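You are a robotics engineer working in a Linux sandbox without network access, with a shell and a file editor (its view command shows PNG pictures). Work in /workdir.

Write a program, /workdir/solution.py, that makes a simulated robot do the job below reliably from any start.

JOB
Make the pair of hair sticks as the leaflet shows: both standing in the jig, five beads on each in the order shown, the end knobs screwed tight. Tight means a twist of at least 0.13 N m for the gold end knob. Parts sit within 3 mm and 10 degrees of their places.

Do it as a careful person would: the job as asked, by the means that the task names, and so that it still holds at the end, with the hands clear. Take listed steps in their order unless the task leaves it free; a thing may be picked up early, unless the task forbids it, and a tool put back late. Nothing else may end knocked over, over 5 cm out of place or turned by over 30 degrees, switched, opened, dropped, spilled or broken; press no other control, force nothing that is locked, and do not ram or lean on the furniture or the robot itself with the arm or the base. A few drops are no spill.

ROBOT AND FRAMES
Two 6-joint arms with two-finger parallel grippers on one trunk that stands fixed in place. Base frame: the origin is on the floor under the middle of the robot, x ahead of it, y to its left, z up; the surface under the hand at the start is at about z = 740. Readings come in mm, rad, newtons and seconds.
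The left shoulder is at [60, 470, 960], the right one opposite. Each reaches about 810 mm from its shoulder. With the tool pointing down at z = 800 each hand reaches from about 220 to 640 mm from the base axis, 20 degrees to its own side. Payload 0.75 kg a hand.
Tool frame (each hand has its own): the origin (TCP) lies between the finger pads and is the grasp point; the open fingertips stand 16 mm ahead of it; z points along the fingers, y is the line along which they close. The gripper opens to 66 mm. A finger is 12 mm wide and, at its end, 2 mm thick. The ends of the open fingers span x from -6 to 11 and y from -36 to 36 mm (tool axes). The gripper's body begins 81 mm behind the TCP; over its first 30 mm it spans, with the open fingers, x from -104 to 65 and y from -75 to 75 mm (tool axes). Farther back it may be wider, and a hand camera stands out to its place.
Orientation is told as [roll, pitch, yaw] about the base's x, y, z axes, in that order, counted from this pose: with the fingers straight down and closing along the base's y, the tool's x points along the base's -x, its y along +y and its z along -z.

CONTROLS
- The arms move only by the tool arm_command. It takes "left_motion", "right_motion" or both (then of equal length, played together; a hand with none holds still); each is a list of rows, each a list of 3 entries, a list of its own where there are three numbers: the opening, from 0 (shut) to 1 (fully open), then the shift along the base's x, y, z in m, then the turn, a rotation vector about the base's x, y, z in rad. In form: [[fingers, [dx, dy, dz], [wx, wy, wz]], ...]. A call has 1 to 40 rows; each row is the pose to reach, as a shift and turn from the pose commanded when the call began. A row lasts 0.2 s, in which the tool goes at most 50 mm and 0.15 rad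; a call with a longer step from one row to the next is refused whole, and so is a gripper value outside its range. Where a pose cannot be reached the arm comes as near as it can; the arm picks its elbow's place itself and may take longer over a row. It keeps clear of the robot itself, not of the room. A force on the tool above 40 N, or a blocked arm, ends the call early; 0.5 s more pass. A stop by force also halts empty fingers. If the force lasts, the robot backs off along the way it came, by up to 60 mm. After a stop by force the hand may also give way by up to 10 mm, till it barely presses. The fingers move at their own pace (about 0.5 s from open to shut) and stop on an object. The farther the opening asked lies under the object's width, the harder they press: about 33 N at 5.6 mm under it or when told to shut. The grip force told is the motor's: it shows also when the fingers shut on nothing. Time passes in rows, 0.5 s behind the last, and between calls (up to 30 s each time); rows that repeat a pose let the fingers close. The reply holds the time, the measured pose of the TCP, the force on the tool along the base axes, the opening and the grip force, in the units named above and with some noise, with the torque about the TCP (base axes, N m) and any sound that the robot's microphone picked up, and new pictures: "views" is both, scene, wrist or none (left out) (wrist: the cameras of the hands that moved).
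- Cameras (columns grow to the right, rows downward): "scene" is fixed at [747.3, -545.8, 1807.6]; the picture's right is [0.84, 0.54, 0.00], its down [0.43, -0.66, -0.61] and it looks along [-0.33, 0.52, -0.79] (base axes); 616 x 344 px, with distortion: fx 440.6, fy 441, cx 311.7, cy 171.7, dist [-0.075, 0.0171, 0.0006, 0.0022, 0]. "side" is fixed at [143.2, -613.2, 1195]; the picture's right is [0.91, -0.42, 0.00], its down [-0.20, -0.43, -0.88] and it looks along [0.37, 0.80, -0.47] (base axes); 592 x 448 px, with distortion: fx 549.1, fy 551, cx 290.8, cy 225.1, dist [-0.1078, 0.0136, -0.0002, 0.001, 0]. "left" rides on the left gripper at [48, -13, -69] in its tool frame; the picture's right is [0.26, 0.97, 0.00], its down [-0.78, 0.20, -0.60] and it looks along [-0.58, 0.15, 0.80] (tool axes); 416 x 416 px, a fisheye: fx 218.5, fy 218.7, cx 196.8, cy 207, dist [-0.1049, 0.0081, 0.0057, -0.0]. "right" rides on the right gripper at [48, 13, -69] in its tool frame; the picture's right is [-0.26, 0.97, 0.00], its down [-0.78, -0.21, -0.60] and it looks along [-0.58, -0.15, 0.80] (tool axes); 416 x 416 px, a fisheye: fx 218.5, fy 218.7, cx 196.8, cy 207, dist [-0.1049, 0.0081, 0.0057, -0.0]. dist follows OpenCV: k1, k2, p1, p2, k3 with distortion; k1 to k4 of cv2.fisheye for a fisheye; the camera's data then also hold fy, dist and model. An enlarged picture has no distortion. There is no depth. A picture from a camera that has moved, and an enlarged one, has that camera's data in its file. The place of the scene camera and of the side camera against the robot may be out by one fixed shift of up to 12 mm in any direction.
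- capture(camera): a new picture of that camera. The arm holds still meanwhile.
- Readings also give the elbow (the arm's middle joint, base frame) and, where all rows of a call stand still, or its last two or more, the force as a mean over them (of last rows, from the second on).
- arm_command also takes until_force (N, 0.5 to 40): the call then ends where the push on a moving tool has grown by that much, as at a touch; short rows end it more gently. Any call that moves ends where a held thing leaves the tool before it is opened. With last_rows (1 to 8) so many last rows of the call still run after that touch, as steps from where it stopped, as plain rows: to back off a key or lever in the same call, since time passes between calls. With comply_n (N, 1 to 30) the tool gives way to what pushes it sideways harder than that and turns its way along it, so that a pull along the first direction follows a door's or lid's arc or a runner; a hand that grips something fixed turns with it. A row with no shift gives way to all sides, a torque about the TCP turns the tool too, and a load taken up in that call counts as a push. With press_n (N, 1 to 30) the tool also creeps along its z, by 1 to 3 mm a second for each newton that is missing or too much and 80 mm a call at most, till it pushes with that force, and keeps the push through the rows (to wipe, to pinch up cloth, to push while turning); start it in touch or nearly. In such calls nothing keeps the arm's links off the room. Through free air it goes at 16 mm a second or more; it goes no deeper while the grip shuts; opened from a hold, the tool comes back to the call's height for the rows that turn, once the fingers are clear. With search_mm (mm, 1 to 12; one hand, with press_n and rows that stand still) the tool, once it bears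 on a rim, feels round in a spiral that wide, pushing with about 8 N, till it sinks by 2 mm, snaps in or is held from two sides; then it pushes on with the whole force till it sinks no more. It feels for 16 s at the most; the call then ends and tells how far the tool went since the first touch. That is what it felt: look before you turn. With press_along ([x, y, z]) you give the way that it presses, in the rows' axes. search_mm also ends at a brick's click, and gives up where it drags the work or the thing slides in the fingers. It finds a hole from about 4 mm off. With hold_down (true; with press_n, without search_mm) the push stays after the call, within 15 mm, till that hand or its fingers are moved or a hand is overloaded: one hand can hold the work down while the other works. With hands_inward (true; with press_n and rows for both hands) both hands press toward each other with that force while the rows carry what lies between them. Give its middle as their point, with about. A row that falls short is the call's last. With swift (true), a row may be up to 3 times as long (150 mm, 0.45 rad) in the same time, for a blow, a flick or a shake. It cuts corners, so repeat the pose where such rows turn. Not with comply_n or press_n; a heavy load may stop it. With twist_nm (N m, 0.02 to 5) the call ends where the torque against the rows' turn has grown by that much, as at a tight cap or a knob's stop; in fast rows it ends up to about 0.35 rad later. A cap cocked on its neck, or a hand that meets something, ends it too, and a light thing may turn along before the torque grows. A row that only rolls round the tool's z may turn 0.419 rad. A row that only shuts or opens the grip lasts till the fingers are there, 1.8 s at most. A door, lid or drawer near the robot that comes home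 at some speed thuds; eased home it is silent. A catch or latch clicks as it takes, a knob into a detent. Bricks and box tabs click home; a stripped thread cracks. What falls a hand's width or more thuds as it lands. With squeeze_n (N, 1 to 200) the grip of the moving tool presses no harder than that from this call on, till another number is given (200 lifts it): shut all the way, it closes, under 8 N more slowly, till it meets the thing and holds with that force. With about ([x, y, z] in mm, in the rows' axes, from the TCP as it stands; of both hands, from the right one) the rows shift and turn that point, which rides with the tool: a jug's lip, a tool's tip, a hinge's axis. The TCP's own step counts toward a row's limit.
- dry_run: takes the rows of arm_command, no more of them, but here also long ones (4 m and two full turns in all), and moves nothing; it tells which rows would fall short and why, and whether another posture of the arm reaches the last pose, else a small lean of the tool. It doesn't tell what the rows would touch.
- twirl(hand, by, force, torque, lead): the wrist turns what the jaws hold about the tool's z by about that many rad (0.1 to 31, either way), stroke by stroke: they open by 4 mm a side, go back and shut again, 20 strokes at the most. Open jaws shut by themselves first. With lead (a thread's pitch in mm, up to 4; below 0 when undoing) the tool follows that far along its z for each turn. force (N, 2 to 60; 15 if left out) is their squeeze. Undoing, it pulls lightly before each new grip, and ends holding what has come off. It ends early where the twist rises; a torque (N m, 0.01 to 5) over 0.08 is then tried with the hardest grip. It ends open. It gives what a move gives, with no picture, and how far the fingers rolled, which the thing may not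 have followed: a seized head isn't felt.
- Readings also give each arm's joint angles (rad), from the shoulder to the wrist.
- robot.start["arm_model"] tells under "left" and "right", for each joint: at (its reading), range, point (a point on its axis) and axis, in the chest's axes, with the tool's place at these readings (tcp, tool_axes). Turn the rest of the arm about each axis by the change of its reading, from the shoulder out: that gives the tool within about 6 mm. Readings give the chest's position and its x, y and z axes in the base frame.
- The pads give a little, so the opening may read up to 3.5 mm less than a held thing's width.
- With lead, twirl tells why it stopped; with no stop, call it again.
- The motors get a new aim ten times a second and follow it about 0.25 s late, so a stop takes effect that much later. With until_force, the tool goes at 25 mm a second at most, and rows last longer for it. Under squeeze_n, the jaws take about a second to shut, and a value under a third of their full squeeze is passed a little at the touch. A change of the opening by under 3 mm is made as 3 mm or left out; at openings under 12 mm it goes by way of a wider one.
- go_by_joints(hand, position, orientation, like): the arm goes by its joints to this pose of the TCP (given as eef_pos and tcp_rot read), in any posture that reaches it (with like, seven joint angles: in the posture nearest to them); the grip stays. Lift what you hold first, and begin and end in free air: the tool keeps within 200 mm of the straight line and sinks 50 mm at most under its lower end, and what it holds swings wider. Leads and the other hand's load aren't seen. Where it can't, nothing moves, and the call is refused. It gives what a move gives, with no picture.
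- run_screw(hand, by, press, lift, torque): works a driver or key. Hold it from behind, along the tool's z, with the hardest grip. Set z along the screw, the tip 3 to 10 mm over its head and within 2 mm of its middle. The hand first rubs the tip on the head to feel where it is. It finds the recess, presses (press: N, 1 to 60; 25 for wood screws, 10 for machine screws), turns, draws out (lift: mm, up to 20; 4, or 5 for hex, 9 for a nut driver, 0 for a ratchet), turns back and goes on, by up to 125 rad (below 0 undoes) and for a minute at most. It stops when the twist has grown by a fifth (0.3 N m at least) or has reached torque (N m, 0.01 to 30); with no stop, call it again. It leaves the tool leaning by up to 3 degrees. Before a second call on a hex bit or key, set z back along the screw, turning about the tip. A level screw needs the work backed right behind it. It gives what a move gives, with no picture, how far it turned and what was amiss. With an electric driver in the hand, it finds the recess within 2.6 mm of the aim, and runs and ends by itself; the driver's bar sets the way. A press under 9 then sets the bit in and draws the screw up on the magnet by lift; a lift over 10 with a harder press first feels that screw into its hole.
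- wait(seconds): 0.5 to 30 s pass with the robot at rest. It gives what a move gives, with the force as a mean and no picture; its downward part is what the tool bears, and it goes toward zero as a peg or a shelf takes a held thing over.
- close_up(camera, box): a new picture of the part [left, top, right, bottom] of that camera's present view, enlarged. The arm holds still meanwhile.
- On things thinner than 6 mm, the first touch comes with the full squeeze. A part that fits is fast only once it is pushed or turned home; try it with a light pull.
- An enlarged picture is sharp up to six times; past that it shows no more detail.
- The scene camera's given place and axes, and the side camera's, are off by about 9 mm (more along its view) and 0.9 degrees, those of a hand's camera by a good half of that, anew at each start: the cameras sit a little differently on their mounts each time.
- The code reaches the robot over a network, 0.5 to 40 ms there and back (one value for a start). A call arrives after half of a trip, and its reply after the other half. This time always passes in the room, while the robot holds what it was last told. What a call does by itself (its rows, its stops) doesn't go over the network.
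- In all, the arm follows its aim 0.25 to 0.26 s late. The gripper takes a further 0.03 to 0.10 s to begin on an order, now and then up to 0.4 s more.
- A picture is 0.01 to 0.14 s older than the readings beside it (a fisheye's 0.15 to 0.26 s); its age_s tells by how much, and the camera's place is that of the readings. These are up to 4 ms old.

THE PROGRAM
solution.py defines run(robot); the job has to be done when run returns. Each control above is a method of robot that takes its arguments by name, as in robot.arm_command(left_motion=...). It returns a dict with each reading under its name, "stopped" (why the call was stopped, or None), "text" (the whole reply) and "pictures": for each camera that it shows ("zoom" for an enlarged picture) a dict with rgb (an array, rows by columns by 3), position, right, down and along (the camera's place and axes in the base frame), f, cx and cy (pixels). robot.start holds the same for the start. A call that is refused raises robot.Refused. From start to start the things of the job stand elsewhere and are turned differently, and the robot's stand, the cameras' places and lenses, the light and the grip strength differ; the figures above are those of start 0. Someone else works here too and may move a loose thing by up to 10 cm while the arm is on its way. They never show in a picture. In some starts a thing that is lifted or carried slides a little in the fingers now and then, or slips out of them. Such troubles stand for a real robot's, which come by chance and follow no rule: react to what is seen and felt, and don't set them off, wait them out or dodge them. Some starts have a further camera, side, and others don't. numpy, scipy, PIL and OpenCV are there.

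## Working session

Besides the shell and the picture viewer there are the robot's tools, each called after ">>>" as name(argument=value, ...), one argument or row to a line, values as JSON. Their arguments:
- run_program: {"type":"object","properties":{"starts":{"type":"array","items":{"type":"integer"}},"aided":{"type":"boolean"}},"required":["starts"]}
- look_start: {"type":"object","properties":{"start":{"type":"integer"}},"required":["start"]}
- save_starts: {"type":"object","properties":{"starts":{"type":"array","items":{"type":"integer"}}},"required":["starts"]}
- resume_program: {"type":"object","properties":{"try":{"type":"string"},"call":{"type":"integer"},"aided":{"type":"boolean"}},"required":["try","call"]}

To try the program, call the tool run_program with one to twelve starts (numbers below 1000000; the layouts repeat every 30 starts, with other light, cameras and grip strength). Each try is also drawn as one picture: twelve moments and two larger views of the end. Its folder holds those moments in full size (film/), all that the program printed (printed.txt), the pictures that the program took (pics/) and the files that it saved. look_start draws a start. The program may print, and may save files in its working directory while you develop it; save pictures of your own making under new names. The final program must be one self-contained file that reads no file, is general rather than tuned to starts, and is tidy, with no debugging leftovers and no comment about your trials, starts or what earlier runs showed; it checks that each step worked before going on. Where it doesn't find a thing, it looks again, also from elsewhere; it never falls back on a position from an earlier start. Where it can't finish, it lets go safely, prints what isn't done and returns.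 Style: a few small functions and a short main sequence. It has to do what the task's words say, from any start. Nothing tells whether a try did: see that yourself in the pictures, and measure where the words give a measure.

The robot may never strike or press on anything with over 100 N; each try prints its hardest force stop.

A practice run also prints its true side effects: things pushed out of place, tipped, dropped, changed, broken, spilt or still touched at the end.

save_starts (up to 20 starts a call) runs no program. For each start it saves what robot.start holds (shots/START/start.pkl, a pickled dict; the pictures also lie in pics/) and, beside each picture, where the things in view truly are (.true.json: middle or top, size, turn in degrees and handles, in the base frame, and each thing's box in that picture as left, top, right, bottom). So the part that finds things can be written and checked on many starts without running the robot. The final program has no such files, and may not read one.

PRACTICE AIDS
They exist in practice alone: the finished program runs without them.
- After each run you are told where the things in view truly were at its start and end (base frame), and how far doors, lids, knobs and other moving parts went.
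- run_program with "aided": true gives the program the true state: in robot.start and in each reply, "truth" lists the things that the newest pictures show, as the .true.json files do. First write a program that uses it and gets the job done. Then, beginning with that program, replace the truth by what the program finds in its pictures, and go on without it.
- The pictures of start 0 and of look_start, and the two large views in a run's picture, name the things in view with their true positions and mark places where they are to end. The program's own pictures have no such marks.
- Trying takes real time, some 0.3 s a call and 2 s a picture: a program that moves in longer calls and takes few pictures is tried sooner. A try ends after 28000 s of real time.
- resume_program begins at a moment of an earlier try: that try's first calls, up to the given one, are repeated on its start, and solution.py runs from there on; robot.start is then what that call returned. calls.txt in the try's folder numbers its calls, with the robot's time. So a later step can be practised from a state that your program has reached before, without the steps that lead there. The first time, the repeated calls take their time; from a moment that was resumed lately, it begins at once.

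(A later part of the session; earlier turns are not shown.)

>>> run_program(
  starts=[120,124,132,145,146,147,148,149,134,137,140,125],
)

```text
start 120: the program ran to its end; ended at 2882 s after 1270 calls; force stops 0; side effects: none; picture: runs/060_start120/film.png
truly, at the start (base frame, mm): brown hair stick middle [388.0, 302.0, 764.0], turned 0.0 degrees; gold spacer bead middle [402.0, -141.0, 748.0], turned -116.0 degrees; pink barrel bead middle [398.0, -36.0, 751.0], turned -116.0 degrees; white pearl bead middle [427.0, -204.0, 752.0], turned -116.0 degrees; teal faceted bead middle [422.0, -100.0, 751.0], turned -116.0 degrees; purple drum bead middle [337.0, -160.0, 749.0], turned -116.0 degrees; brown hair stick middle [436.0, 302.0, 764.0], turned 0.0 degrees; gold spacer bead middle [488.0, -81.0, 748.0], turned -116.0 degrees; pink barrel bead middle [382.0, -182.0, 751.0], turned -116.0 degrees; white pearl bead middle [378.0, -78.0, 752.0], turned -116.0 degrees; teal faceted bead middle [357.0, -119.0, 751.0], turned -116.0 degrees; purple drum bead middle [467.0, -122.0, 749.0], turned -116.0 degrees; gold end knob middle [539.0, 323.0, 757.0], turned -91.0 degrees; gold end knob middle [537.0, 278.0, 757.0], turned -90.0 degrees; orange barrel bead middle [443.0, -59.0, 751.0], turned -116.0 degrees; bead tray middle [412.0, -120.0, 744.0], turned -116.0 degrees
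truly, at the end (base frame, mm): brown hair stick middle [473.0, 40.0, 841.0], turned 90.0 degrees; gold spacer bead middle [474.0, 41.0, 871.0], turned -128.0 degrees; pink barrel bead middle [474.0, 119.0, 883.0], turned -121.0 degrees; white pearl bead middle [474.0, 119.0, 898.0], turned -96.0 degrees; teal faceted bead middle [474.0, 119.0, 913.0], turned -106.0 degrees; purple drum bead middle [474.0, 41.0, 925.0], turned -113.0 degrees; brown hair stick middle [473.0, 120.0, 841.0], turned 89.0 degrees; gold spacer bead middle [473.0, 119.0, 871.0], turned -137.0 degrees; pink barrel bead middle [474.0, 41.0, 883.0], turned -44.0 degrees; white pearl bead middle [474.0, 41.0, 898.0], turned -154.0 degrees; teal faceted bead middle [475.0, 41.0, 913.0], turned -123.0 degrees; purple drum bead middle [474.0, 118.0, 925.0], turned -91.0 degrees; gold end knob middle [474.0, 41.0, 941.0], turned 153.0 degrees; gold end knob middle [474.0, 119.0, 941.0], turned -51.0 degrees; green faceted bead middle [447.0, -163.0, 751.0], turned -116.0 degrees; bead tray middle [412.0, -121.0, 744.0], turned -116.0 degrees
15 END 2882.3

start 124: the program ran to its end; ended at 2712 s after 1156 calls; force stops 0; side effects: none; picture: runs/060_start124/film.png
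truly, at the start (base frame, mm): brown hair stick middle [388.0, 352.0, 764.0], turned 0.0 degrees; gold spacer bead middle [400.0, -145.0, 748.0], turned -75.0 degrees; pink barrel bead middle [327.0, -69.0, 751.0], turned -75.0 degrees; white pearl bead middle [460.0, -176.0, 752.0], turned -75.0 degrees; teal faceted bead middle [387.0, -100.0, 751.0], turned -75.0 degrees; purple drum bead middle [364.0, -202.0, 749.0], turned -75.0 degrees; brown hair stick middle [436.0, 352.0, 764.0], turned 0.0 degrees; gold spacer bead middle [424.0, -43.0, 748.0], turned -75.0 degrees; pink barrel bead middle [412.0, -189.0, 751.0], turned -75.0 degrees; white pearl bead middle [339.0, -113.0, 752.0], turned -75.0 degrees; teal faceted bead middle [351.0, -158.0, 751.0], turned -75.0 degrees; purple drum bead middle [436.0, -87.0, 749.0], turned -75.0 degrees; gold end knob middle [542.0, 374.0, 757.0], turned -90.0 degrees; gold end knob middle [542.0, 326.0, 757.0], turned -90.0 degrees; orange barrel bead middle [375.0, -56.0, 751.0], turned -75.0 degrees; bead tray middle [394.0, -122.0, 744.0], turned -75.0 degrees
truly, at the end (base frame, mm): brown hair stick middle [472.0, 90.0, 841.0], turned 87.0 degrees; gold spacer bead middle [472.0, 89.0, 871.0], turned 61.0 degrees; pink barrel bead middle [472.0, 171.0, 883.0], turned -88.0 degrees; white pearl bead middle [472.0, 170.0, 898.0], turned -62.0 degrees; teal faceted bead middle [472.0, 170.0, 913.0], turned -81.0 degrees; purple drum bead middle [472.0, 170.0, 925.0], turned -59.0 degrees; brown hair stick middle [472.0, 170.0, 841.0], turned 87.0 degrees; gold spacer bead middle [472.0, 171.0, 871.0], turned -88.0 degrees; pink barrel bead middle [472.0, 89.0, 883.0], turned -47.0 degrees; white pearl bead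 middle [472.0, 90.0, 898.0], turned -80.0 degrees; teal faceted bead middle [472.0, 90.0, 913.0], turned -80.0 degrees; purple drum bead middle [472.0, 90.0, 925.0], turned -55.0 degrees; gold end knob middle [472.0, 90.0, 941.0], turned 131.0 degrees; gold end knob middle [472.0, 170.0, 941.0], turned -36.0 degrees; bandana middle [490.0, -440.0, 744.0], its own corners [[292.0, -536.0, 740.0], [545.0, -456.0, 744.0], [695.0, -390.0, 741.0], [385.0, -521.0, 741.0]], 60% lying open; bead tray middle [394.0, -123.0, 744.0], turned -75.0 degrees
15 The fingers slipped on the seated end knob before they felt the full twist.
15 END 2711.8

start 132: the program ran to its end; ended at 2713 s after 1180 calls; force stops 0; side effects: none; picture: runs/060_start132/film.png
truly, at the start (base frame, mm): brown hair stick middle [338.0, 302.0, 764.0], turned 0.0 degrees; gold spacer bead middle [419.0, -184.0, 748.0], turned -65.0 degrees; pink barrel bead middle [335.0, -122.0, 751.0], turned -65.0 degrees; white pearl bead middle [484.0, -204.0, 752.0], turned -65.0 degrees; teal faceted bead middle [400.0, -143.0, 751.0], turned -65.0 degrees; purple drum bead middle [394.0, -247.0, 749.0], turned -65.0 degrees; brown hair stick middle [386.0, 302.0, 764.0], turned 0.0 degrees; gold spacer bead middle [425.0, -80.0, 748.0], turned -65.0 degrees; pink barrel bead middle [439.0, -226.0, 751.0], turned -65.0 degrees; white pearl bead middle [355.0, -164.0, 752.0], turned -65.0 degrees; teal faceted bead middle [374.0, -206.0, 751.0], turned -65.0 degrees; purple drum bead middle [445.0, -121.0, 749.0], turned -65.0 degrees; gold end knob middle [493.0, 327.0, 757.0], turned -95.0 degrees; gold end knob middle [492.0, 276.0, 757.0], turned -90.0 degrees; orange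 barrel bead middle [380.0, -101.0, 751.0], turned -65.0 degrees; bead tray middle [410.0, -163.0, 744.0], turned -65.0 degrees
truly, at the end (base frame, mm): brown hair stick middle [423.0, 120.0, 841.0], turned 89.0 degrees; gold spacer bead middle [422.0, 41.0, 871.0], turned -118.0 degrees; pink barrel bead middle [422.0, 40.0, 883.0], turned -90.0 degrees; white pearl bead middle [422.0, 41.0, 898.0], turned -89.0 degrees; teal faceted bead middle [422.0, 40.0, 913.0], turned -83.0 degrees; purple drum bead middle [422.0, 40.0, 925.0], turned -55.0 degrees; brown hair stick middle [422.0, 40.0, 841.0], turned 87.0 degrees; gold spacer bead middle [423.0, 121.0, 871.0], turned -56.0 degrees; pink barrel bead middle [423.0, 121.0, 883.0], turned -20.0 degrees; white pearl bead middle [424.0, 121.0, 898.0], turned -68.0 degrees; teal faceted bead middle [424.0, 121.0, 913.0], turned -78.0 degrees; purple drum bead middle [424.0, 121.0, 925.0], turned 20.0 degrees; gold end knob middle [423.0, 40.0, 941.0], turned 128.0 degrees; gold end knob middle [424.0, 121.0, 941.0], turned -32.0 degrees; bead tray middle [410.0, -164.0, 744.0], turned -65.0 degrees; bandana middle [440.0, -490.0, 744.0], its own corners [[242.0, -586.0, 740.0], [495.0, -506.0, 744.0], [645.0, -440.0, 741.0], [335.0, -571.0, 741.0]], 60% lying open
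15 END 2712.5

start 145: the program ran to its end; ended at 1860 s after 821 calls; force stops 0; side effects: none; picture: runs/060_start145/film.png
truly, at the start (base frame, mm): brown hair stick middle [438.0, 302.0, 764.0], turned 0.0 degrees; gold spacer bead middle [444.0, -195.0, 748.0], turned -96.0 degrees; pink barrel bead middle [404.0, -98.0, 751.0], turned -96.0 degrees; white pearl bead middle [488.0, -246.0, 752.0], turned -96.0 degrees; teal faceted bead middle [449.0, -149.0, 751.0], turned -96.0 degrees; purple drum bead middle [389.0, -235.0, 749.0], turned -96.0 degrees; brown hair stick middle [486.0, 302.0, 764.0], turned 0.0 degrees; gold spacer bead middle [504.0, -109.0, 748.0], turned -96.0 degrees; pink barrel bead middle [439.0, -241.0, 751.0], turned -96.0 degrees; white pearl bead middle [399.0, -144.0, 752.0], turned -96.0 degrees; teal faceted bead middle [394.0, -190.0, 751.0], turned -96.0 degrees; purple drum bead middle [499.0, -155.0, 749.0], turned -96.0 degrees; gold end knob middle [592.0, 324.0, 757.0], turned -90.0 degrees; gold end knob middle [597.0, 273.0, 757.0], turned -100.0 degrees; orange barrel bead middle [454.0, -104.0, 751.0], turned -96.0 degrees; bead tray middle [446.0, -172.0, 744.0], turned -96.0 degrees
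truly, at the end (base frame, mm): brown hair stick middle [522.0, 120.0, 841.0], turned 90.0 degrees; gold spacer bead middle [523.0, 39.0, 871.0], turned -135.0 degrees; pink barrel bead middle [522.0, 120.0, 883.0], turned -75.0 degrees; white pearl bead middle [523.0, 120.0, 898.0], turned -72.0 degrees; teal faceted bead middle [522.0, 120.0, 913.0], turned 62.0 degrees; purple drum bead middle [523.0, 39.0, 925.0], turned -83.0 degrees; brown hair stick middle [522.0, 40.0, 841.0], turned 90.0 degrees; gold spacer bead middle [522.0, 120.0, 871.0], turned -105.0 degrees; pink barrel bead middle [523.0, 40.0, 883.0], turned -79.0 degrees; white pearl bead middle [523.0, 40.0, 898.0], turned -109.0 degrees; teal faceted bead middle [522.0, 40.0, 913.0], turned -86.0 degrees; purple drum bead middle [522.0, 120.0, 925.0], turned -75.0 degrees; gold end knob middle [592.0, 324.0, 757.0], turned -90.0 degrees; gold end knob middle [597.0, 273.0, 757.0], turned -100.0 degrees; bead tray middle [447.0, -171.0, 744.0], turned -96.0 degrees; green faceted bead middle [494.0, -200.0, 751.0], turned -96.0 degrees
14 Trying again: there is no room to move the end knob.
14 Trying again: there is no room to move the end knob.
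14 Trying again: there is no room to move the end knob.
14 Trying again: there is no room to move the end knob.
14 Trying again: there is no room to move the end knob.
14 Trying again: there is no room to move the end knob.
14 Trying again: there is no room to move the end knob.
14 Trying again: there is no room to move the end knob.
14 FAILED screwing on the right end knob

start 146: the program ran to its end; ended at 2454 s after 1060 calls; force stops 0; side effects: none; picture: runs/060_start146/film.png
truly, at the start (base frame, mm): brown hair stick middle [338.0, 302.0, 764.0], turned 0.0 degrees; gold spacer bead middle [340.0, -141.0, 748.0], turned -121.0 degrees; pink barrel bead middle [344.0, -36.0, 751.0], turned -121.0 degrees; white pearl bead middle [359.0, -206.0, 752.0], turned -121.0 degrees; teal faceted bead middle [363.0, -101.0, 751.0], turned -121.0 degrees; purple drum bead middle [273.0, -154.0, 749.0], turned -121.0 degrees; brown hair stick middle [386.0, 302.0, 764.0], turned 0.0 degrees; gold spacer bead middle [430.0, -88.0, 748.0], turned -121.0 degrees; pink barrel bead middle [316.0, -180.0, 751.0], turned -121.0 degrees; white pearl bead middle [321.0, -75.0, 752.0], turned -121.0 degrees; teal faceted bead middle [297.0, -115.0, 751.0], turned -121.0 degrees; purple drum bead middle [406.0, -127.0, 749.0], turned -121.0 degrees; gold end knob middle [490.0, 333.0, 757.0], turned -90.0 degrees; gold end knob middle [493.0, 280.0, 757.0], turned -93.0 degrees; orange barrel bead middle [387.0, -62.0, 751.0], turned -121.0 degrees; bead tray middle [352.0, -121.0, 744.0], turned -121.0 degrees
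truly, at the end (base frame, mm): brown hair stick middle [422.0, 40.0, 841.0], turned 90.0 degrees; gold spacer bead middle [421.0, 40.0, 871.0], turned -156.0 degrees; pink barrel bead middle [424.0, 121.0, 883.0], turned -130.0 degrees; white pearl bead middle [424.0, 121.0, 898.0], turned -96.0 degrees; teal faceted bead middle [421.0, 40.0, 913.0], turned 179.0 degrees; purple drum bead middle [421.0, 40.0, 925.0], turned -105.0 degrees; brown hair stick middle [423.0, 121.0, 841.0], turned 89.0 degrees; gold spacer bead middle [424.0, 121.0, 871.0], turned -137.0 degrees; pink barrel bead middle [421.0, 40.0, 883.0], turned -69.0 degrees; white pearl bead middle [421.0, 40.0, 898.0], turned -126.0 degrees; teal faceted bead middle [424.0, 122.0, 913.0], turned -117.0 degrees; purple drum bead middle [424.0, 122.0, 925.0], turned -122.0 degrees; gold end knob middle [424.0, 122.0, 941.0], turned -60.0 degrees; gold end knob middle [422.0, 40.0, 941.0], turned -62.0 degrees; green faceted bead middle [386.0, -161.0, 751.0], turned -121.0 degrees; bandana middle [440.0, -490.0, 744.0], its own corners [[242.0, -586.0, 740.0], [495.0, -506.0, 744.0], [645.0, -440.0, 741.0], [336.0, -571.0, 741.0]], 60% lying open
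3 Trying again: a slot of the jig is not where it should be.
15 Trying again: no loose end knob is to be seen.
15 END 2453.6

start 147: the program ran to its end; ended at 2403 s after 1029 calls; force stops 0; side effects: none; picture: runs/060_start147/film.png
truly, at the start (base frame, mm): brown hair stick middle [338.0, 352.0, 764.0], turned 0.0 degrees; gold spacer bead middle [376.0, -151.0, 748.0], turned -117.0 degrees; pink barrel bead middle [372.0, -46.0, 751.0], turned -117.0 degrees; white pearl bead middle [400.0, -214.0, 752.0], turned -117.0 degrees; teal faceted bead middle [397.0, -110.0, 751.0], turned -117.0 degrees; purple drum bead middle [311.0, -170.0, 749.0], turned -117.0 degrees; brown hair stick middle [386.0, 352.0, 764.0], turned 0.0 degrees; gold spacer bead middle [462.0, -91.0, 748.0], turned -117.0 degrees; pink barrel bead middle [356.0, -192.0, 751.0], turned -117.0 degrees; white pearl bead middle [352.0, -87.0, 752.0], turned -117.0 degrees; teal faceted bead middle [331.0, -128.0, 751.0], turned -117.0 degrees; purple drum bead middle [441.0, -132.0, 749.0], turned -117.0 degrees; gold end knob middle [492.0, 374.0, 757.0], turned -90.0 degrees; gold end knob middle [497.0, 321.0, 757.0], turned -93.0 degrees; orange barrel bead middle [417.0, -68.0, 751.0], turned -117.0 degrees; bead tray middle [386.0, -130.0, 744.0], turned -117.0 degrees
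truly, at the end (base frame, mm): brown hair stick middle [422.0, 90.0, 841.0], turned 87.0 degrees; gold spacer bead middle [421.0, 90.0, 871.0], turned -106.0 degrees; pink barrel bead middle [422.0, 170.0, 883.0], turned -107.0 degrees; white pearl bead middle [421.0, 91.0, 898.0], turned -59.0 degrees; teal faceted bead middle [423.0, 170.0, 913.0], turned -94.0 degrees; purple drum bead middle [421.0, 90.0, 925.0], turned -115.0 degrees; brown hair stick middle [422.0, 170.0, 841.0], turned 89.0 degrees; gold spacer bead middle [422.0, 170.0, 871.0], turned -107.0 degrees; pink barrel bead middle [421.0, 91.0, 883.0], turned -58.0 degrees; white pearl bead middle [423.0, 170.0, 898.0], turned -108.0 degrees; teal faceted bead middle [421.0, 90.0, 913.0], turned -127.0 degrees; purple drum bead middle [423.0, 170.0, 925.0], turned -87.0 degrees; gold end knob middle [424.0, 170.0, 941.0], turned 138.0 degrees; gold end knob middle [421.0, 90.0, 941.0], turned -47.0 degrees; bandana middle [440.0, -440.0, 744.0], its own corners [[242.0, -536.0, 740.0], [495.0, -456.0, 744.0], [645.0, -390.0, 741.0], [336.0, -521.0, 741.0]], 60% lying open; green faceted bead middle [420.0, -172.0, 751.0], turned -117.0 degrees
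15 END 2403.1

start 148: the program ran to its end; ended at 2749 s after 1213 calls; force stops 0; side effects: none; picture: runs/060_start148/film.png
truly, at the start (base frame, mm): brown hair stick middle [338.0, 302.0, 764.0], turned 0.0 degrees; gold spacer bead middle [444.0, -207.0, 748.0], turned -74.0 degrees; pink barrel bead middle [371.0, -132.0, 751.0], turned -74.0 degrees; white pearl bead middle [505.0, -238.0, 752.0], turned -74.0 degrees; teal faceted bead middle [432.0, -163.0, 751.0], turned -74.0 degrees; purple drum bead middle [409.0, -265.0, 749.0], turned -74.0 degrees; brown hair stick middle [386.0, 302.0, 764.0], turned 0.0 degrees; gold spacer bead middle [467.0, -105.0, 748.0], turned -74.0 degrees; pink barrel bead middle [457.0, -251.0, 751.0], turned -74.0 degrees; white pearl bead middle [384.0, -177.0, 752.0], turned -74.0 degrees; teal faceted bead middle [396.0, -221.0, 751.0], turned -74.0 degrees; purple drum bead middle [480.0, -149.0, 749.0], turned -74.0 degrees; gold end knob middle [492.0, 318.0, 757.0], turned -89.0 degrees; gold end knob middle [492.0, 276.0, 757.0], turned -90.0 degrees; orange barrel bead middle [419.0, -119.0, 751.0], turned -74.0 degrees; bead tray middle [438.0, -185.0, 744.0], turned -74.0 degrees
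truly, at the end (base frame, mm): brown hair stick middle [422.0, 40.0, 841.0], turned 88.0 degrees; gold spacer bead middle [422.0, 40.0, 871.0], turned -117.0 degrees; pink barrel bead middle [422.0, 40.0, 883.0], turned -78.0 degrees; white pearl bead middle [422.0, 40.0, 898.0], turned -83.0 degrees; teal faceted bead middle [422.0, 40.0, 913.0], turned -61.0 degrees; purple drum bead middle [422.0, 40.0, 925.0], turned -112.0 degrees; brown hair stick middle [423.0, 120.0, 841.0], turned 90.0 degrees; gold spacer bead middle [423.0, 121.0, 871.0], turned -6.0 degrees; pink barrel bead middle [424.0, 120.0, 883.0], turned -22.0 degrees; white pearl bead middle [424.0, 120.0, 898.0], turned -70.0 degrees; teal faceted bead middle [424.0, 120.0, 913.0], turned -65.0 degrees; purple drum bead middle [425.0, 120.0, 925.0], turned -64.0 degrees; gold end knob middle [422.0, 40.0, 941.0], turned 153.0 degrees; gold end knob middle [424.0, 120.0, 941.0], turned -31.0 degrees; bead tray middle [438.0, -185.0, 744.0], turned -74.0 degrees; bandana middle [440.0, -490.0, 744.0], its own corners [[242.0, -586.0, 740.0], [495.0, -506.0, 744.0], [645.0, -440.0, 741.0], [335.0, -571.0, 741.0]], 60% lying open
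12 Trying again: the purple bead is not where it was thought to be.
15 END 2749.4

start 149: the program ran to its end; ended at 2603 s after 1081 calls; force stops 0; side effects: none; picture: runs/060_start149/film.png
truly, at the start (base frame, mm): brown hair stick middle [288.0, 302.0, 764.0], turned 0.0 degrees; gold spacer bead middle [299.0, -155.0, 748.0], turned -118.0 degrees; pink barrel bead middle [298.0, -51.0, 751.0], turned -118.0 degrees; white pearl bead middle [321.0, -219.0, 752.0], turned -118.0 degrees; teal faceted bead middle [320.0, -115.0, 751.0], turned -118.0 degrees; purple drum bead middle [233.0, -172.0, 749.0], turned -118.0 degrees; brown hair stick middle [336.0, 302.0, 764.0], turned 0.0 degrees; gold spacer bead middle [386.0, -98.0, 748.0], turned -118.0 degrees; pink barrel bead middle [277.0, -196.0, 751.0], turned -118.0 degrees; white pearl bead middle [276.0, -91.0, 752.0], turned -118.0 degrees; teal faceted bead middle [255.0, -132.0, 751.0], turned -118.0 degrees; purple drum bead middle [364.0, -138.0, 749.0], turned -118.0 degrees; gold end knob middle [447.0, 317.0, 757.0], turned -87.0 degrees; gold end knob middle [442.0, 276.0, 757.0], turned -90.0 degrees; orange barrel bead middle [342.0, -74.0, 751.0], turned -118.0 degrees; bead tray middle [310.0, -135.0, 744.0], turned -118.0 degrees
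truly, at the end (base frame, mm): brown hair stick middle [373.0, 40.0, 841.0], turned 90.0 degrees; gold spacer bead middle [373.0, 40.0, 871.0], turned -147.0 degrees; pink barrel bead middle [374.0, 40.0, 883.0], turned -95.0 degrees; white pearl bead middle [372.0, 120.0, 898.0], turned 114.0 degrees; teal faceted bead middle [375.0, 39.0, 913.0], turned -81.0 degrees; purple drum bead middle [372.0, 120.0, 925.0], turned 91.0 degrees; brown hair stick middle [372.0, 120.0, 841.0], turned 88.0 degrees; gold spacer bead middle [371.0, 120.0, 871.0], turned -144.0 degrees; pink barrel bead middle [372.0, 121.0, 883.0], turned 126.0 degrees; white pearl bead middle [374.0, 39.0, 898.0], turned -59.0 degrees; teal faceted bead middle [372.0, 120.0, 913.0], turned -66.0 degrees; purple drum bead middle [374.0, 40.0, 925.0], turned -115.0 degrees; gold end knob middle [374.0, 39.0, 941.0], turned 137.0 degrees; gold end knob middle [372.0, 120.0, 941.0], turned -53.0 degrees; green faceted bead middle [343.0, -179.0, 751.0], turned -118.0 degrees; bandana middle [390.0, -490.0, 744.0], its own corners [[192.0, -586.0, 740.0], [445.0, -506.0, 744.0], [595.0, -440.0, 741.0], [285.0, -571.0, 741.0]], 60% lying open
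6 Trying again: the left arm finds no free way to [288.  63. 801.].
7 Trying again: the left arm finds no free way to [288.  63. 802.].
9 Trying again: the left arm finds no free way to [287.  63. 803.].
11 Trying again: the left arm finds no free way to [ 245. -129.  804.].
12 Trying again: the left arm finds no free way to [287.  63. 803.].
13 Trying again: no loose purple bead is to be seen.
13 Trying again: no loose purple bead is to be seen.
15 END 2603.1

start 134: the program ran to its end; ended at 3034 s after 1297 calls; force stops 0; side effects: none; picture: runs/060_start134/film.png
truly, at the start (base frame, mm): brown hair stick middle [338.0, 302.0, 764.0], turned 0.0 degrees; gold spacer bead middle [356.0, -140.0, 748.0], turned -66.0 degrees; pink barrel bead middle [272.0, -76.0, 751.0], turned -66.0 degrees; white pearl bead middle [420.0, -161.0, 752.0], turned -66.0 degrees; teal faceted bead middle [337.0, -98.0, 751.0], turned -66.0 degrees; purple drum bead middle [329.0, -202.0, 749.0], turned -66.0 degrees; brown hair stick middle [386.0, 302.0, 764.0], turned 0.0 degrees; gold spacer bead middle [363.0, -35.0, 748.0], turned -66.0 degrees; pink barrel bead middle [375.0, -181.0, 751.0], turned -66.0 degrees; white pearl bead middle [291.0, -118.0, 752.0], turned -66.0 degrees; teal faceted bead middle [310.0, -160.0, 751.0], turned -66.0 degrees; purple drum bead middle [382.0, -77.0, 749.0], turned -66.0 degrees; gold end knob middle [491.0, 320.0, 757.0], turned -84.0 degrees; gold end knob middle [492.0, 276.0, 757.0], turned -90.0 degrees; orange barrel bead middle [318.0, -56.0, 751.0], turned -66.0 degrees; green faceted bead middle [401.0, -119.0, 751.0], turned -66.0 degrees
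truly, at the end (base frame, mm): brown hair stick middle [422.0, 40.0, 841.0], turned 88.0 degrees; gold spacer bead middle [422.0, 40.0, 871.0], turned -57.0 degrees; pink barrel bead middle [424.0, 120.0, 883.0], turned 6.0 degrees; white pearl bead middle [422.0, 40.0, 898.0], turned -33.0 degrees; teal faceted bead middle [423.0, 40.0, 913.0], turned -96.0 degrees; purple drum bead middle [423.0, 40.0, 925.0], turned -50.0 degrees; brown hair stick middle [423.0, 120.0, 841.0], turned 90.0 degrees; gold spacer bead middle [424.0, 120.0, 871.0], turned -124.0 degrees; pink barrel bead middle [422.0, 40.0, 883.0], turned -11.0 degrees; white pearl bead middle [424.0, 120.0, 898.0], turned -7.0 degrees; teal faceted bead middle [425.0, 120.0, 913.0], turned -76.0 degrees; purple drum bead middle [424.0, 120.0, 925.0], turned -68.0 degrees; gold end knob middle [424.0, 120.0, 941.0], turned 165.0 degrees; gold end knob middle [423.0, 40.0, 941.0], turned -38.0 degrees; bandana middle [440.0, -490.0, 744.0], its own corners [[242.0, -586.0, 740.0], [495.0, -506.0, 744.0], [645.0, -440.0, 741.0], [335.0, -571.0, 741.0]], 60% lying open; bead tray middle [347.0, -120.0, 744.0], turned -66.0 degrees
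2 Trying again: a slot of the jig is not where it should be.
3 Trying again: a slot of the jig is not where it should be.
3 Trying again: a slot of the jig is not where it should be.
3 Trying again: a slot of the jig is not where it should be.
3 Trying again: a slot of the jig is not where it should be.
3 Trying again: a slot of the jig is not where it should be.
3 Trying again: a slot of the jig is not where it should be.
15 END 3033.7

start 137: the program ran to its end; ended at 3011 s after 1351 calls; force stops 0; side effects: none; picture: runs/060_start137/film.png
truly, at the start (base frame, mm): brown hair stick middle [338.0, 302.0, 764.0], turned 0.0 degrees; gold spacer bead middle [350.0, -136.0, 748.0], turned -119.0 degrees; pink barrel bead middle [350.0, -31.0, 751.0], turned -119.0 degrees; white pearl bead middle [372.0, -200.0, 752.0], turned -119.0 degrees; teal faceted bead middle [372.0, -95.0, 751.0], turned -119.0 degrees; purple drum bead middle [284.0, -152.0, 749.0], turned -119.0 degrees; brown hair stick middle [386.0, 302.0, 764.0], turned 0.0 degrees; gold spacer bead middle [438.0, -79.0, 748.0], turned -119.0 degrees; pink barrel bead middle [328.0, -176.0, 751.0], turned -119.0 degrees; white pearl bead middle [328.0, -71.0, 752.0], turned -119.0 degrees; teal faceted bead middle [306.0, -112.0, 751.0], turned -119.0 degrees; purple drum bead middle [416.0, -119.0, 749.0], turned -119.0 degrees; gold end knob middle [491.0, 331.0, 757.0], turned -88.0 degrees; gold end knob middle [492.0, 276.0, 757.0], turned -90.0 degrees; orange barrel bead middle [394.0, -55.0, 751.0], turned -119.0 degrees; bead tray middle [361.0, -116.0, 744.0], turned -119.0 degrees
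truly, at the end (base frame, mm): brown hair stick middle [422.0, 40.0, 841.0], turned 90.0 degrees; gold spacer bead middle [421.0, 40.0, 871.0], turned -133.0 degrees; pink barrel bead middle [422.0, 121.0, 883.0], turned 177.0 degrees; white pearl bead middle [421.0, 40.0, 898.0], turned -127.0 degrees; teal faceted bead middle [422.0, 121.0, 913.0], turned -167.0 degrees; purple drum bead middle [422.0, 41.0, 925.0], turned -115.0 degrees; brown hair stick middle [422.0, 120.0, 841.0], turned 87.0 degrees; gold spacer bead middle [422.0, 121.0, 871.0], turned -111.0 degrees; pink barrel bead middle [421.0, 40.0, 883.0], turned -133.0 degrees; white pearl bead middle [422.0, 121.0, 898.0], turned -126.0 degrees; teal faceted bead middle [421.0, 40.0, 913.0], turned -146.0 degrees; purple drum bead middle [422.0, 120.0, 925.0], turned -130.0 degrees; gold end knob middle [421.0, 40.0, 941.0], turned 137.0 degrees; gold end knob middle [422.0, 120.0, 941.0], turned -49.0 degrees; green faceted bead middle [393.0, -163.0, 751.0], turned -119.0 degrees; bandana middle [440.0, -490.0, 744.0], its own corners [[242.0, -586.0, 740.0], [495.0, -506.0, 744.0], [645.0, -440.0, 741.0], [336.0, -571.0, 741.0]], 60% lying open
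14 Trying again: the left arm was stopped: stopped in row 5 (left hand): the held thing left the tool; the commanded pose is now the measured one.
14 Trying again: the left arm was stopped: stopped in row 11 (left hand): the held thing left the tool; the commanded pose is now the measured one.
14 Trying again: the left arm was stopped: stopped in row 9 (left hand): the held thing left the tool; the commanded pose is now the measured one.
14 Trying again: the left arm was stopped: stopped in row 5 (left hand): the held thing left the tool; the commanded pose is now the measured one.
14 Trying again: the left arm was stopped: stopped in row 5 (left hand): the held thing left the tool; the commanded pose is now the measured one.
14 Trying again: the left arm was stopped: stopped in row 5 (left hand): the held thing left the tool; the commanded pose is now the measured one.
14 Trying again: the left arm was stopped: stopped in row 9 (left hand): the held thing left the tool; the commanded pose is now the measured one.
15 END 3011.4

start 140: the program ran to its end; ended at 2486 s after 1087 calls; force stops 0; side effects: finial is still touched; picture: runs/060_start140/film.png
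truly, at the start (base frame, mm): brown hair stick middle [388.0, 402.0, 764.0], turned 0.0 degrees; gold spacer bead middle [424.0, -48.0, 748.0], turned -87.0 degrees; pink barrel bead middle [369.0, 41.0, 751.0], turned -87.0 degrees; white pearl bead middle [476.0, -91.0, 752.0], turned -87.0 degrees; teal faceted bead middle [421.0, -2.0, 751.0], turned -87.0 degrees; purple drum bead middle [376.0, -96.0, 749.0], turned -87.0 degrees; brown hair stick middle [436.0, 402.0, 764.0], turned 0.0 degrees; gold spacer bead middle [468.0, 47.0, 748.0], turned -87.0 degrees; pink barrel bead middle [426.0, -94.0, 751.0], turned -87.0 degrees; white pearl bead middle [371.0, -5.0, 752.0], turned -87.0 degrees; teal faceted bead middle [374.0, -51.0, 751.0], turned -87.0 degrees; purple drum bead middle [471.0, 1.0, 749.0], turned -87.0 degrees; gold end knob middle [548.0, 424.0, 757.0], turned -87.0 degrees; gold end knob middle [541.0, 367.0, 757.0], turned 139.0 degrees; orange barrel bead middle [418.0, 44.0, 751.0], turned -87.0 degrees; bead tray middle [422.0, -25.0, 744.0], turned -87.0 degrees
truly, at the end (base frame, mm): brown hair stick middle [472.0, 220.0, 841.0], turned 90.0 degrees; gold spacer bead middle [472.0, 220.0, 871.0], turned -29.0 degrees; pink barrel bead middle [472.0, 220.0, 883.0], turned -65.0 degrees; white pearl bead middle [473.0, 141.0, 898.0], turned -73.0 degrees; teal faceted bead middle [473.0, 141.0, 913.0], turned -101.0 degrees; purple drum bead middle [473.0, 141.0, 925.0], turned -105.0 degrees; brown hair stick middle [472.0, 140.0, 841.0], turned 88.0 degrees; gold spacer bead middle [472.0, 140.0, 871.0], turned -154.0 degrees; pink barrel bead middle [473.0, 141.0, 883.0], turned -74.0 degrees; white pearl bead middle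 [471.0, 220.0, 898.0], turned -63.0 degrees; teal faceted bead middle [472.0, 220.0, 913.0], turned -59.0 degrees; purple drum bead middle [472.0, 220.0, 925.0], turned -68.0 degrees; gold end knob middle [473.0, 140.0, 941.0], turned 132.0 degrees; gold end knob middle [473.0, 220.0, 966.0], turned 166.0 degrees; bandana middle [490.0, -390.0, 744.0], its own corners [[292.0, -486.0, 740.0], [545.0, -406.0, 744.0], [695.0, -340.0, 741.0], [386.0, -471.0, 741.0]], 60% lying open; leaflet middle [664.0, 68.0, 873.0], turned -86.0 degrees
15 Trying again: the right arm cannot reach [ 437.   38. 1039.].
15 Trying again: the right arm cannot reach [ 437.   38. 1038.].
15 Trying again: the right arm cannot reach [ 437.   38. 1038.].
15 Trying again: the right arm cannot reach [ 438.   38. 1038.].
15 Trying again: the right arm cannot reach [ 437.   38. 1038.].
15 Trying again: the right arm cannot reach [ 437.   38. 1039.].
15 Trying again: the right arm cannot reach [ 437.   38. 1038.].
15 Trying again: the right arm cannot reach [ 437.   38. 1038.].
15 FAILED screwing on the left end knob

start 125: the program ran to its end; ended at 2674 s after 1165 calls; force stops 0; side effects: none; picture: runs/060_start125/film.png
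truly, at the start (base frame, mm): brown hair stick middle [388.0, 302.0, 764.0], turned 0.0 degrees; gold spacer bead middle [483.0, -215.0, 748.0], turned -88.0 degrees; pink barrel bead middle [429.0, -125.0, 751.0], turned -88.0 degrees; white pearl bead middle [534.0, -258.0, 752.0], turned -88.0 degrees; teal faceted bead middle [481.0, -169.0, 751.0], turned -88.0 degrees; purple drum bead middle [434.0, -262.0, 749.0], turned -88.0 degrees; brown hair stick middle [436.0, 302.0, 764.0], turned 0.0 degrees; gold spacer bead middle [529.0, -121.0, 748.0], turned -88.0 degrees; pink barrel bead middle [484.0, -260.0, 751.0], turned -88.0 degrees; white pearl bead middle [431.0, -171.0, 752.0], turned -88.0 degrees; teal faceted bead middle [433.0, -217.0, 751.0], turned -88.0 degrees; purple drum bead middle [531.0, -167.0, 749.0], turned -88.0 degrees; gold end knob middle [542.0, 324.0, 757.0], turned -90.0 degrees; gold end knob middle [534.0, 249.0, 755.0], turned 17.0 degrees; orange barrel bead middle [479.0, -123.0, 751.0], turned -88.0 degrees; bead tray middle [482.0, -192.0, 744.0], turned -88.0 degrees
truly, at the end (base frame, mm): brown hair stick middle [472.0, 120.0, 841.0], turned 87.0 degrees; gold spacer bead middle [472.0, 120.0, 871.0], turned 50.0 degrees; pink barrel bead middle [472.0, 41.0, 883.0], turned -112.0 degrees; white pearl bead middle [472.0, 41.0, 898.0], turned -114.0 degrees; teal faceted bead middle [472.0, 41.0, 913.0], turned -42.0 degrees; purple drum bead middle [472.0, 40.0, 925.0], turned -72.0 degrees; brown hair stick middle [472.0, 40.0, 841.0], turned 88.0 degrees; gold spacer bead middle [472.0, 41.0, 871.0], turned -28.0 degrees; pink barrel bead middle [472.0, 120.0, 883.0], turned -58.0 degrees; white pearl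 bead middle [472.0, 120.0, 898.0], turned 14.0 degrees; teal faceted bead middle [472.0, 120.0, 913.0], turned -79.0 degrees; purple drum bead middle [472.0, 120.0, 925.0], turned -98.0 degrees; gold end knob middle [472.0, 40.0, 941.0], turned 137.0 degrees; gold end knob middle [473.0, 120.0, 941.0], turned -12.0 degrees; bead tray middle [482.0, -191.0, 744.0], turned -88.0 degrees; bandana middle [490.0, -490.0, 744.0], its own corners [[292.0, -586.0, 740.0], [545.0, -506.0, 744.0], [695.0, -440.0, 741.0], [385.0, -571.0, 741.0]], 60% lying open
15 The fingers slipped on the seated end knob before they felt the full twist.
15 END 2673.9
```

```bash
cd /workdir; sed -n '/=== 14/,$p' runs/060_start145/say.txt | head -24 | cut -c1-160; echo; sed -n '/=== 14/,/=== 15/p' runs/060_start137/say.txt | cut -c1-170 | head -120
```

```text
=== 14 screwing on the right end knob 1632.0 747 183
seen end knob [614.61 292.34 756.22] 0.0 0.0 [0.44 0.87 0.78]
!! Trying again: there is no room to move the end knob. 755 186
seen end knob [608.02 343.07 756.45] 0.0 0.0 [0.56 0.88 0.62]
!! Trying again: there is no room to move the end knob. 765 190
seen end knob [612.46 292.26 756.97] 0.0 0.0 [0.41 0.88 0.58]
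!! Trying again: there is no room to move the end knob. 774 193
seen end knob [613.75 292.64 757.06] 0.0 0.0 [0.56 0.85 0.59]
!! Trying again: there is no room to move the end knob. 783 196
seen end knob [606.34 342.47 756.81] 0.0 0.0 [0.4  0.82 0.54]
!! Trying again: there is no room to move the end knob. 793 200
seen end knob [608.33 342.77 756.1 ] 0.0 0.0 [0.52 0.89 0.64]
!! Trying again: there is no room to move the end knob. 802 203
seen end knob [613.   292.53 756.27] 0.0 0.0 [0.41 0.87 0.58]
!! Trying again: there is no room to move the end knob. 811 206
seen end knob [607.47 343.34 756.82] 0.0 0.0 [0.52 0.88 0.66]
!! Trying again: there is no room to move the end knob. 821 210
!! FAILED screwing on the right end knob 821 210
cpu 237.25

=== 14 screwing on the right end knob 1332.8 622 163
seen end knob [486.15 330.76 757.39] 0.0 0.0 [0.22 0.87 0.6 ]
seen end knob [486.42 330.59 756.86] 0.0 0.0 [0.22 0.92 0.54]
near [486.36 330.22 757.1 ] 0.82
at [0.63 0.17 2.18] [ 2.23  0.66 12.86]
held [ 2.23  0.   12.86] [ 2.43  0.73 13.14] [-0.01  0.01  1.  ] 0.77 14.7
tip [416.15  40.93 936.63] [-0.03 -0.12 -0.14] 3 [0.29, 0.41, 0.15]
held [ 2.23  0.   12.86] [ 2.53  1.   12.96] [ 0.03 -0.    1.  ] 0.74 14.7
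stereo [ 1.01 -0.77 -0.5 ] [0.83 0.01 0.97] 0.65
poised [0.59 1.16 2.19]
poised [-0.72 -0.27  2.47]
poised [0.63 0.08 2.05]
press [ 0.69 -0.59 -2.01]
held [ 1.79  1.29 14.07] [ 1.59  0.58 14.18] [-0.01 -0.01  1.  ] 0.71 14.7
gap [-0.41  0.33  4.06] 0.76
on pin [0.35 0.86 2.84] 0.95 [ 4.32  0.25 -0.83]
knob is on True
grip [-0.42 -2.11  0.64] [-0.62  0.72 -0.54]
stroke 0.08 1.2 -1.2 0.06 False 14.7 [ 1.99  0.62 -0.01]
grip [-0.05 -0.96  1.99] [-0.26  0.18  0.11]
stroke 0.08 1.2 -1.2 -0.06 False 14.9 [ 2.29  0.14 -0.48]
grip [-0.3  -0.21  0.35] [-0.3  -0.21  0.35]
stroke 0.08 1.2 -1.2 -0.08 False 15.0 [2.49 0.11 0.04]
grip [-0.12 -0.31  0.41] [-0.12 -0.31  0.41]
stroke 0.08 1.2 -1.2 0.05 False 14.9 [ 2.61 -0.04  0.36]
grip [ 0.19 -0.16 -0.88] [ 0.19 -0.16 -0.88]
stroke 0.08 1.2 -1.2 0.03 False 14.7 [ 2.36  0.67 -1.01]
grip [ 1.18 -1.26  0.18] [ 1.18 -1.26  0.18]
stroke 0.08 1.2 -1.2 -0.06 False 14.7 [2.1  1.06 0.11]
grip [-0.26  0.11 -0.92] [-0.26  0.11 -0.92]
stroke 0.08 1.2 -1.2 0.0 False 15.0 [ 2.06  0.35 -1.28]
grip [-0.09 -0.46  0.18] [-0.09 -0.46  0.18]
stroke 0.08 1.2 -1.2 -0.06 False 15.0 [ 1.85  1.12 -0.3 ]
grip [-0.58  0.35 -0.49] [-0.58  0.35 -0.49]
stroke 0.08 1.2 -1.2 0.06 False 14.7 [ 2.26  1.35 -0.23]
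grip [ 0.46 -0.34 -0.33] [ 0.46 -0.34 -0.33]
stroke 0.08 1.2 -1.2 -0.03 False 14.7 [2.44 0.96 1.7 ]
grip [ 1.43 -0.86  0.06] [ 1.43 -0.86  0.06]
stroke 0.08 1.2 -1.2 -0.04 False 14.7 [2.06 1.72 0.71]
grip [-0.61 -0.07 -0.09] [-0.61 -0.07 -0.09]
stroke 0.08 1.2 -1.2 0.0 False 14.9 [2.07 1.58 0.3 ]
grip [-0.02  0.31  1.31] [-0.02  0.31  1.31]
stroke 0.08 1.2 -1.2 -0.02 False 14.7 [2.43 0.69 1.47]
grip [ 1.23 -0.05 -2.86] [ 0.24 -0.23 -1.  ]
stroke 0.08 1.2 -1.2 0.05 False 14.7 [1.44 1.65 2.41]
grip [0.48 0.38 1.25] [0.48 0.38 1.25]
stroke 0.08 0.95 -0.95 -0.04 False 14.7 [0.87 2.42 1.4 ]
grip [-1.48  0.24  0.42] [-1.48  0.24  0.42]
stroke 0.08 0.35 -0.35 0.0 False 14.9 [0.22 0.86 1.25]
grip [-0.63  0.25 -0.28] [-0.63  0.25 -0.28]
stroke 0.08 0.35 -0.35 -0.01 False 14.9 [ 1.25 -0.4   0.57]
grip [0.89 0.27 0.63] [0.89 0.27 0.63]
stroke 0.08 0.35 -0.34 0.09 False 14.9 [1.26 1.71 0.8 ]
grip [0.43 0.47 0.2 ] [0.43 0.47 0.2 ]
stroke 0.08 0.35 0.07 -0.01 True 14.7 [ 1.75  0.03 -0.04]
grip [-1.41  0.37 -2.56] [ 0.04 -0.29 -1.2 ]
stroke 0.08 0.35 0.26 0.0 True 14.7 [ 0.27  0.72 -0.45]
grip [ 0.87 -1.56 -3.78] [-0.02  0.23 -1.07]
stroke 0.14 0.35 -0.01 0.05 True 14.7 [ 0.86  0.55 -1.08]
grip [-1.16  1.04 -1.8 ] [-0.59 -0.22 -0.51]
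stroke 0.14 0.35 -0.34 0.15 False 14.7 [ 0.19  0.83 -0.92]
grip [ 0.06 -0.47 -2.83] [-0.27  0.36 -0.45]
!! Trying again: the left arm was stopped: stopped in row 5 (left hand): the held thing left the tool; the commanded pose is now the measured one. 820 180
on pin [ 1.44  1.78 -0.37] 0.88 [ 4.35  0.23 -0.76]
grip [0.23 0.13 1.44] [0.23 0.13 1.44]
stroke 0.08 0.35 0.19 0.04 True 14.6 [0.22 0.62 1.69]
grip [ 1.11  0.05 -2.79] [-0.35 -0.03 -0.47]
stroke 0.08 0.35 0.2 0.05 True 14.7 [-0.84  0.75 -0.43]
grip [-0.73 -0.56 -3.83] [-0.54  0.13 -0.85]
stroke 0.14 0.35 -0.03 0.06 True 14.7 [ 0.59  0.38 -0.7 ]
grip [-0.28 -0.06 -3.14] [ 0.05  0.46 -1.57]
stroke 0.14 0.35 -0.34 0.03 False 14.2 [ 0.07  0.73 -1.32]
grip [-0.21 -1.43 -0.95] [-0.21 -1.43 -0.95]
!! Trying again: the left arm was stopped: stopped in row 11 (left hand): the held thing left the tool; the commanded pose is now the measured one. 865 181
on pin [3.78 0.12 0.49] 0.86 [ 4.32  0.23 -0.76]
grip [-0.61 -0.79 -0.72] [-0.61 -0.79 -0.72]
!! Trying again: the left arm was stopped: stopped in row 9 (left hand): the held thing left the tool; the commanded pose is now the measured one. 882 182
on pin [3.54 0.54 0.23] 0.85 [ 4.34  0.23 -0.76]
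grip [-1.2  -1.13 -1.25] [0.49 0.02 0.79]
stroke 0.08 0.35 0.21 -0.02 True 14.6 [-0.41  0.68  0.95]
grip [-0.84 -0.58 -2.29] [ 0.27 -0.62 -0.65]
stroke 0.08 0.35 0.23 0.01 True 14.7 [ 0.86  0.11 -0.66]
grip [-0.58 -1.99 -2.51] [ 0.36  0.24 -1.39]
stroke 0.14 0.35 -0.01 0.0 True 14.7 [ 0.43  2.04 -1.27]
grip [ 0.08 -2.22 -2.18] [-0.1   0.91 -0.84]
stroke 0.14 0.35 -0.35 -0.01 False 14.2 [ 0.47  1.19 -0.57]
grip [ 0.28  0.13 -0.8 ] [ 0.28  0.13 -0.8 ]
!! Trying again: the left arm was stopped: stopped in row 5 (left hand): the held thing left the tool; the commanded pose is now the measured one. 933 183
on pin [ 2.62 -1.06  0.53] 0.81 [ 4.24  0.25 -0.8 ]
grip [-0.57  0.41 -0.07] [-0.57  0.41 -0.07]
stroke 0.08 0.35 0.01 0.09 True 14.2 [-0.2   0.53  0.09]
grip [-0.21  0.63 -4.19] [-0.34  0.22 -0.94]
stroke 0.08 0.35 0.21 -0.04 True 14.7 [ 0.48  0.65 -0.72]
grip [ 0.96  0.3  -4.  ] [-0.37 -0.44  0.01]
stroke 0.14 0.35 -0.35 0.05 False 14.6 [ 0.41  0.87 -0.16]
grip [-0.98 -0.99 -0.15] [-0.98 -0.99 -0.15]
!! Trying again: the left arm was stopped: stopped in row 5 (left hand): the held thing left the tool; the commanded pose is now the measured one. 975 184
on pin [ 1.44  1.55 -0.48] 0.85 [ 4.38  0.24 -0.77]
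grip [ 0.72 -0.17 -0.01] [ 0.72 -0.17 -0.01]
stroke 0.08 0.35 -0.13 -0.02 True 14.7 [1.26 0.66 0.19]
grip [-1.8   0.89 -3.03] [ 0.29 -0.36  0.41]
stroke 0.08 0.35 0.22 0.02 True 14.7 [-0.22  0.7   0.4 ]
grip [ 0.1  -0.28 -2.36] [-0.24 -0.15  1.62]
stroke 0.14 0.35 0.14 0.05 True 14.6 [0.14 0.71 1.82]
grip [-0.81  0.37 -2.25] [ 0.35 -0.07 -0.85]
stroke 0.14 0.35 -0.35 0.04 False 14.2 [ 0.4   1.49 -0.73]
grip [-0.21  0.   -0.6 ] [-0.21  0.   -0.6 ]
!! Trying again: the left arm was stopped: stopped in row 5 (left hand): the held thing left the tool; the commanded pose is now the measured one. 1026 185
on pin [ 3.19 -0.81  0.25] 0.8 [ 4.3   0.25 -0.79]
grip [ 0.4  -0.37 -0.07] [ 0.4  -0.37 -0.07]
stroke 0.08 0.35 0.2 0.01 True 14.6 [-1.91  1.39 -0.21]
grip [ 2.01 -1.76 -4.12] [ 0.19 -0.23  0.05]
stroke 0.08 0.35 0.25 -0.03 True 14.7 [-0.47  1.06  0.51]
grip [ 0.69 -2.05 -1.67] [-0.31  0.27 -0.71]
stroke 0.14 0.35 -0.34 0.13 False 14.6 [ 0.28  1.48 -0.79]
grip [ 0.05 -0.68 -1.57] [ 0.05 -0.68 -1.57]
!! Trying again: the left arm was stopped: stopped in row 9 (left hand): the held thing left the tool; the commanded pose is now the measured one. 1068 186
on pin [ 3.48 -0.61  0.2 ] 0.79 [ 4.3   0.24 -0.78]
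grip [ 0.43  0.16 -0.65] [ 0.43  0.16 -0.65]
stroke 0.08 0.35 0.17 0.04 True 14.1 [-1.36  1.62 -0.33]
```

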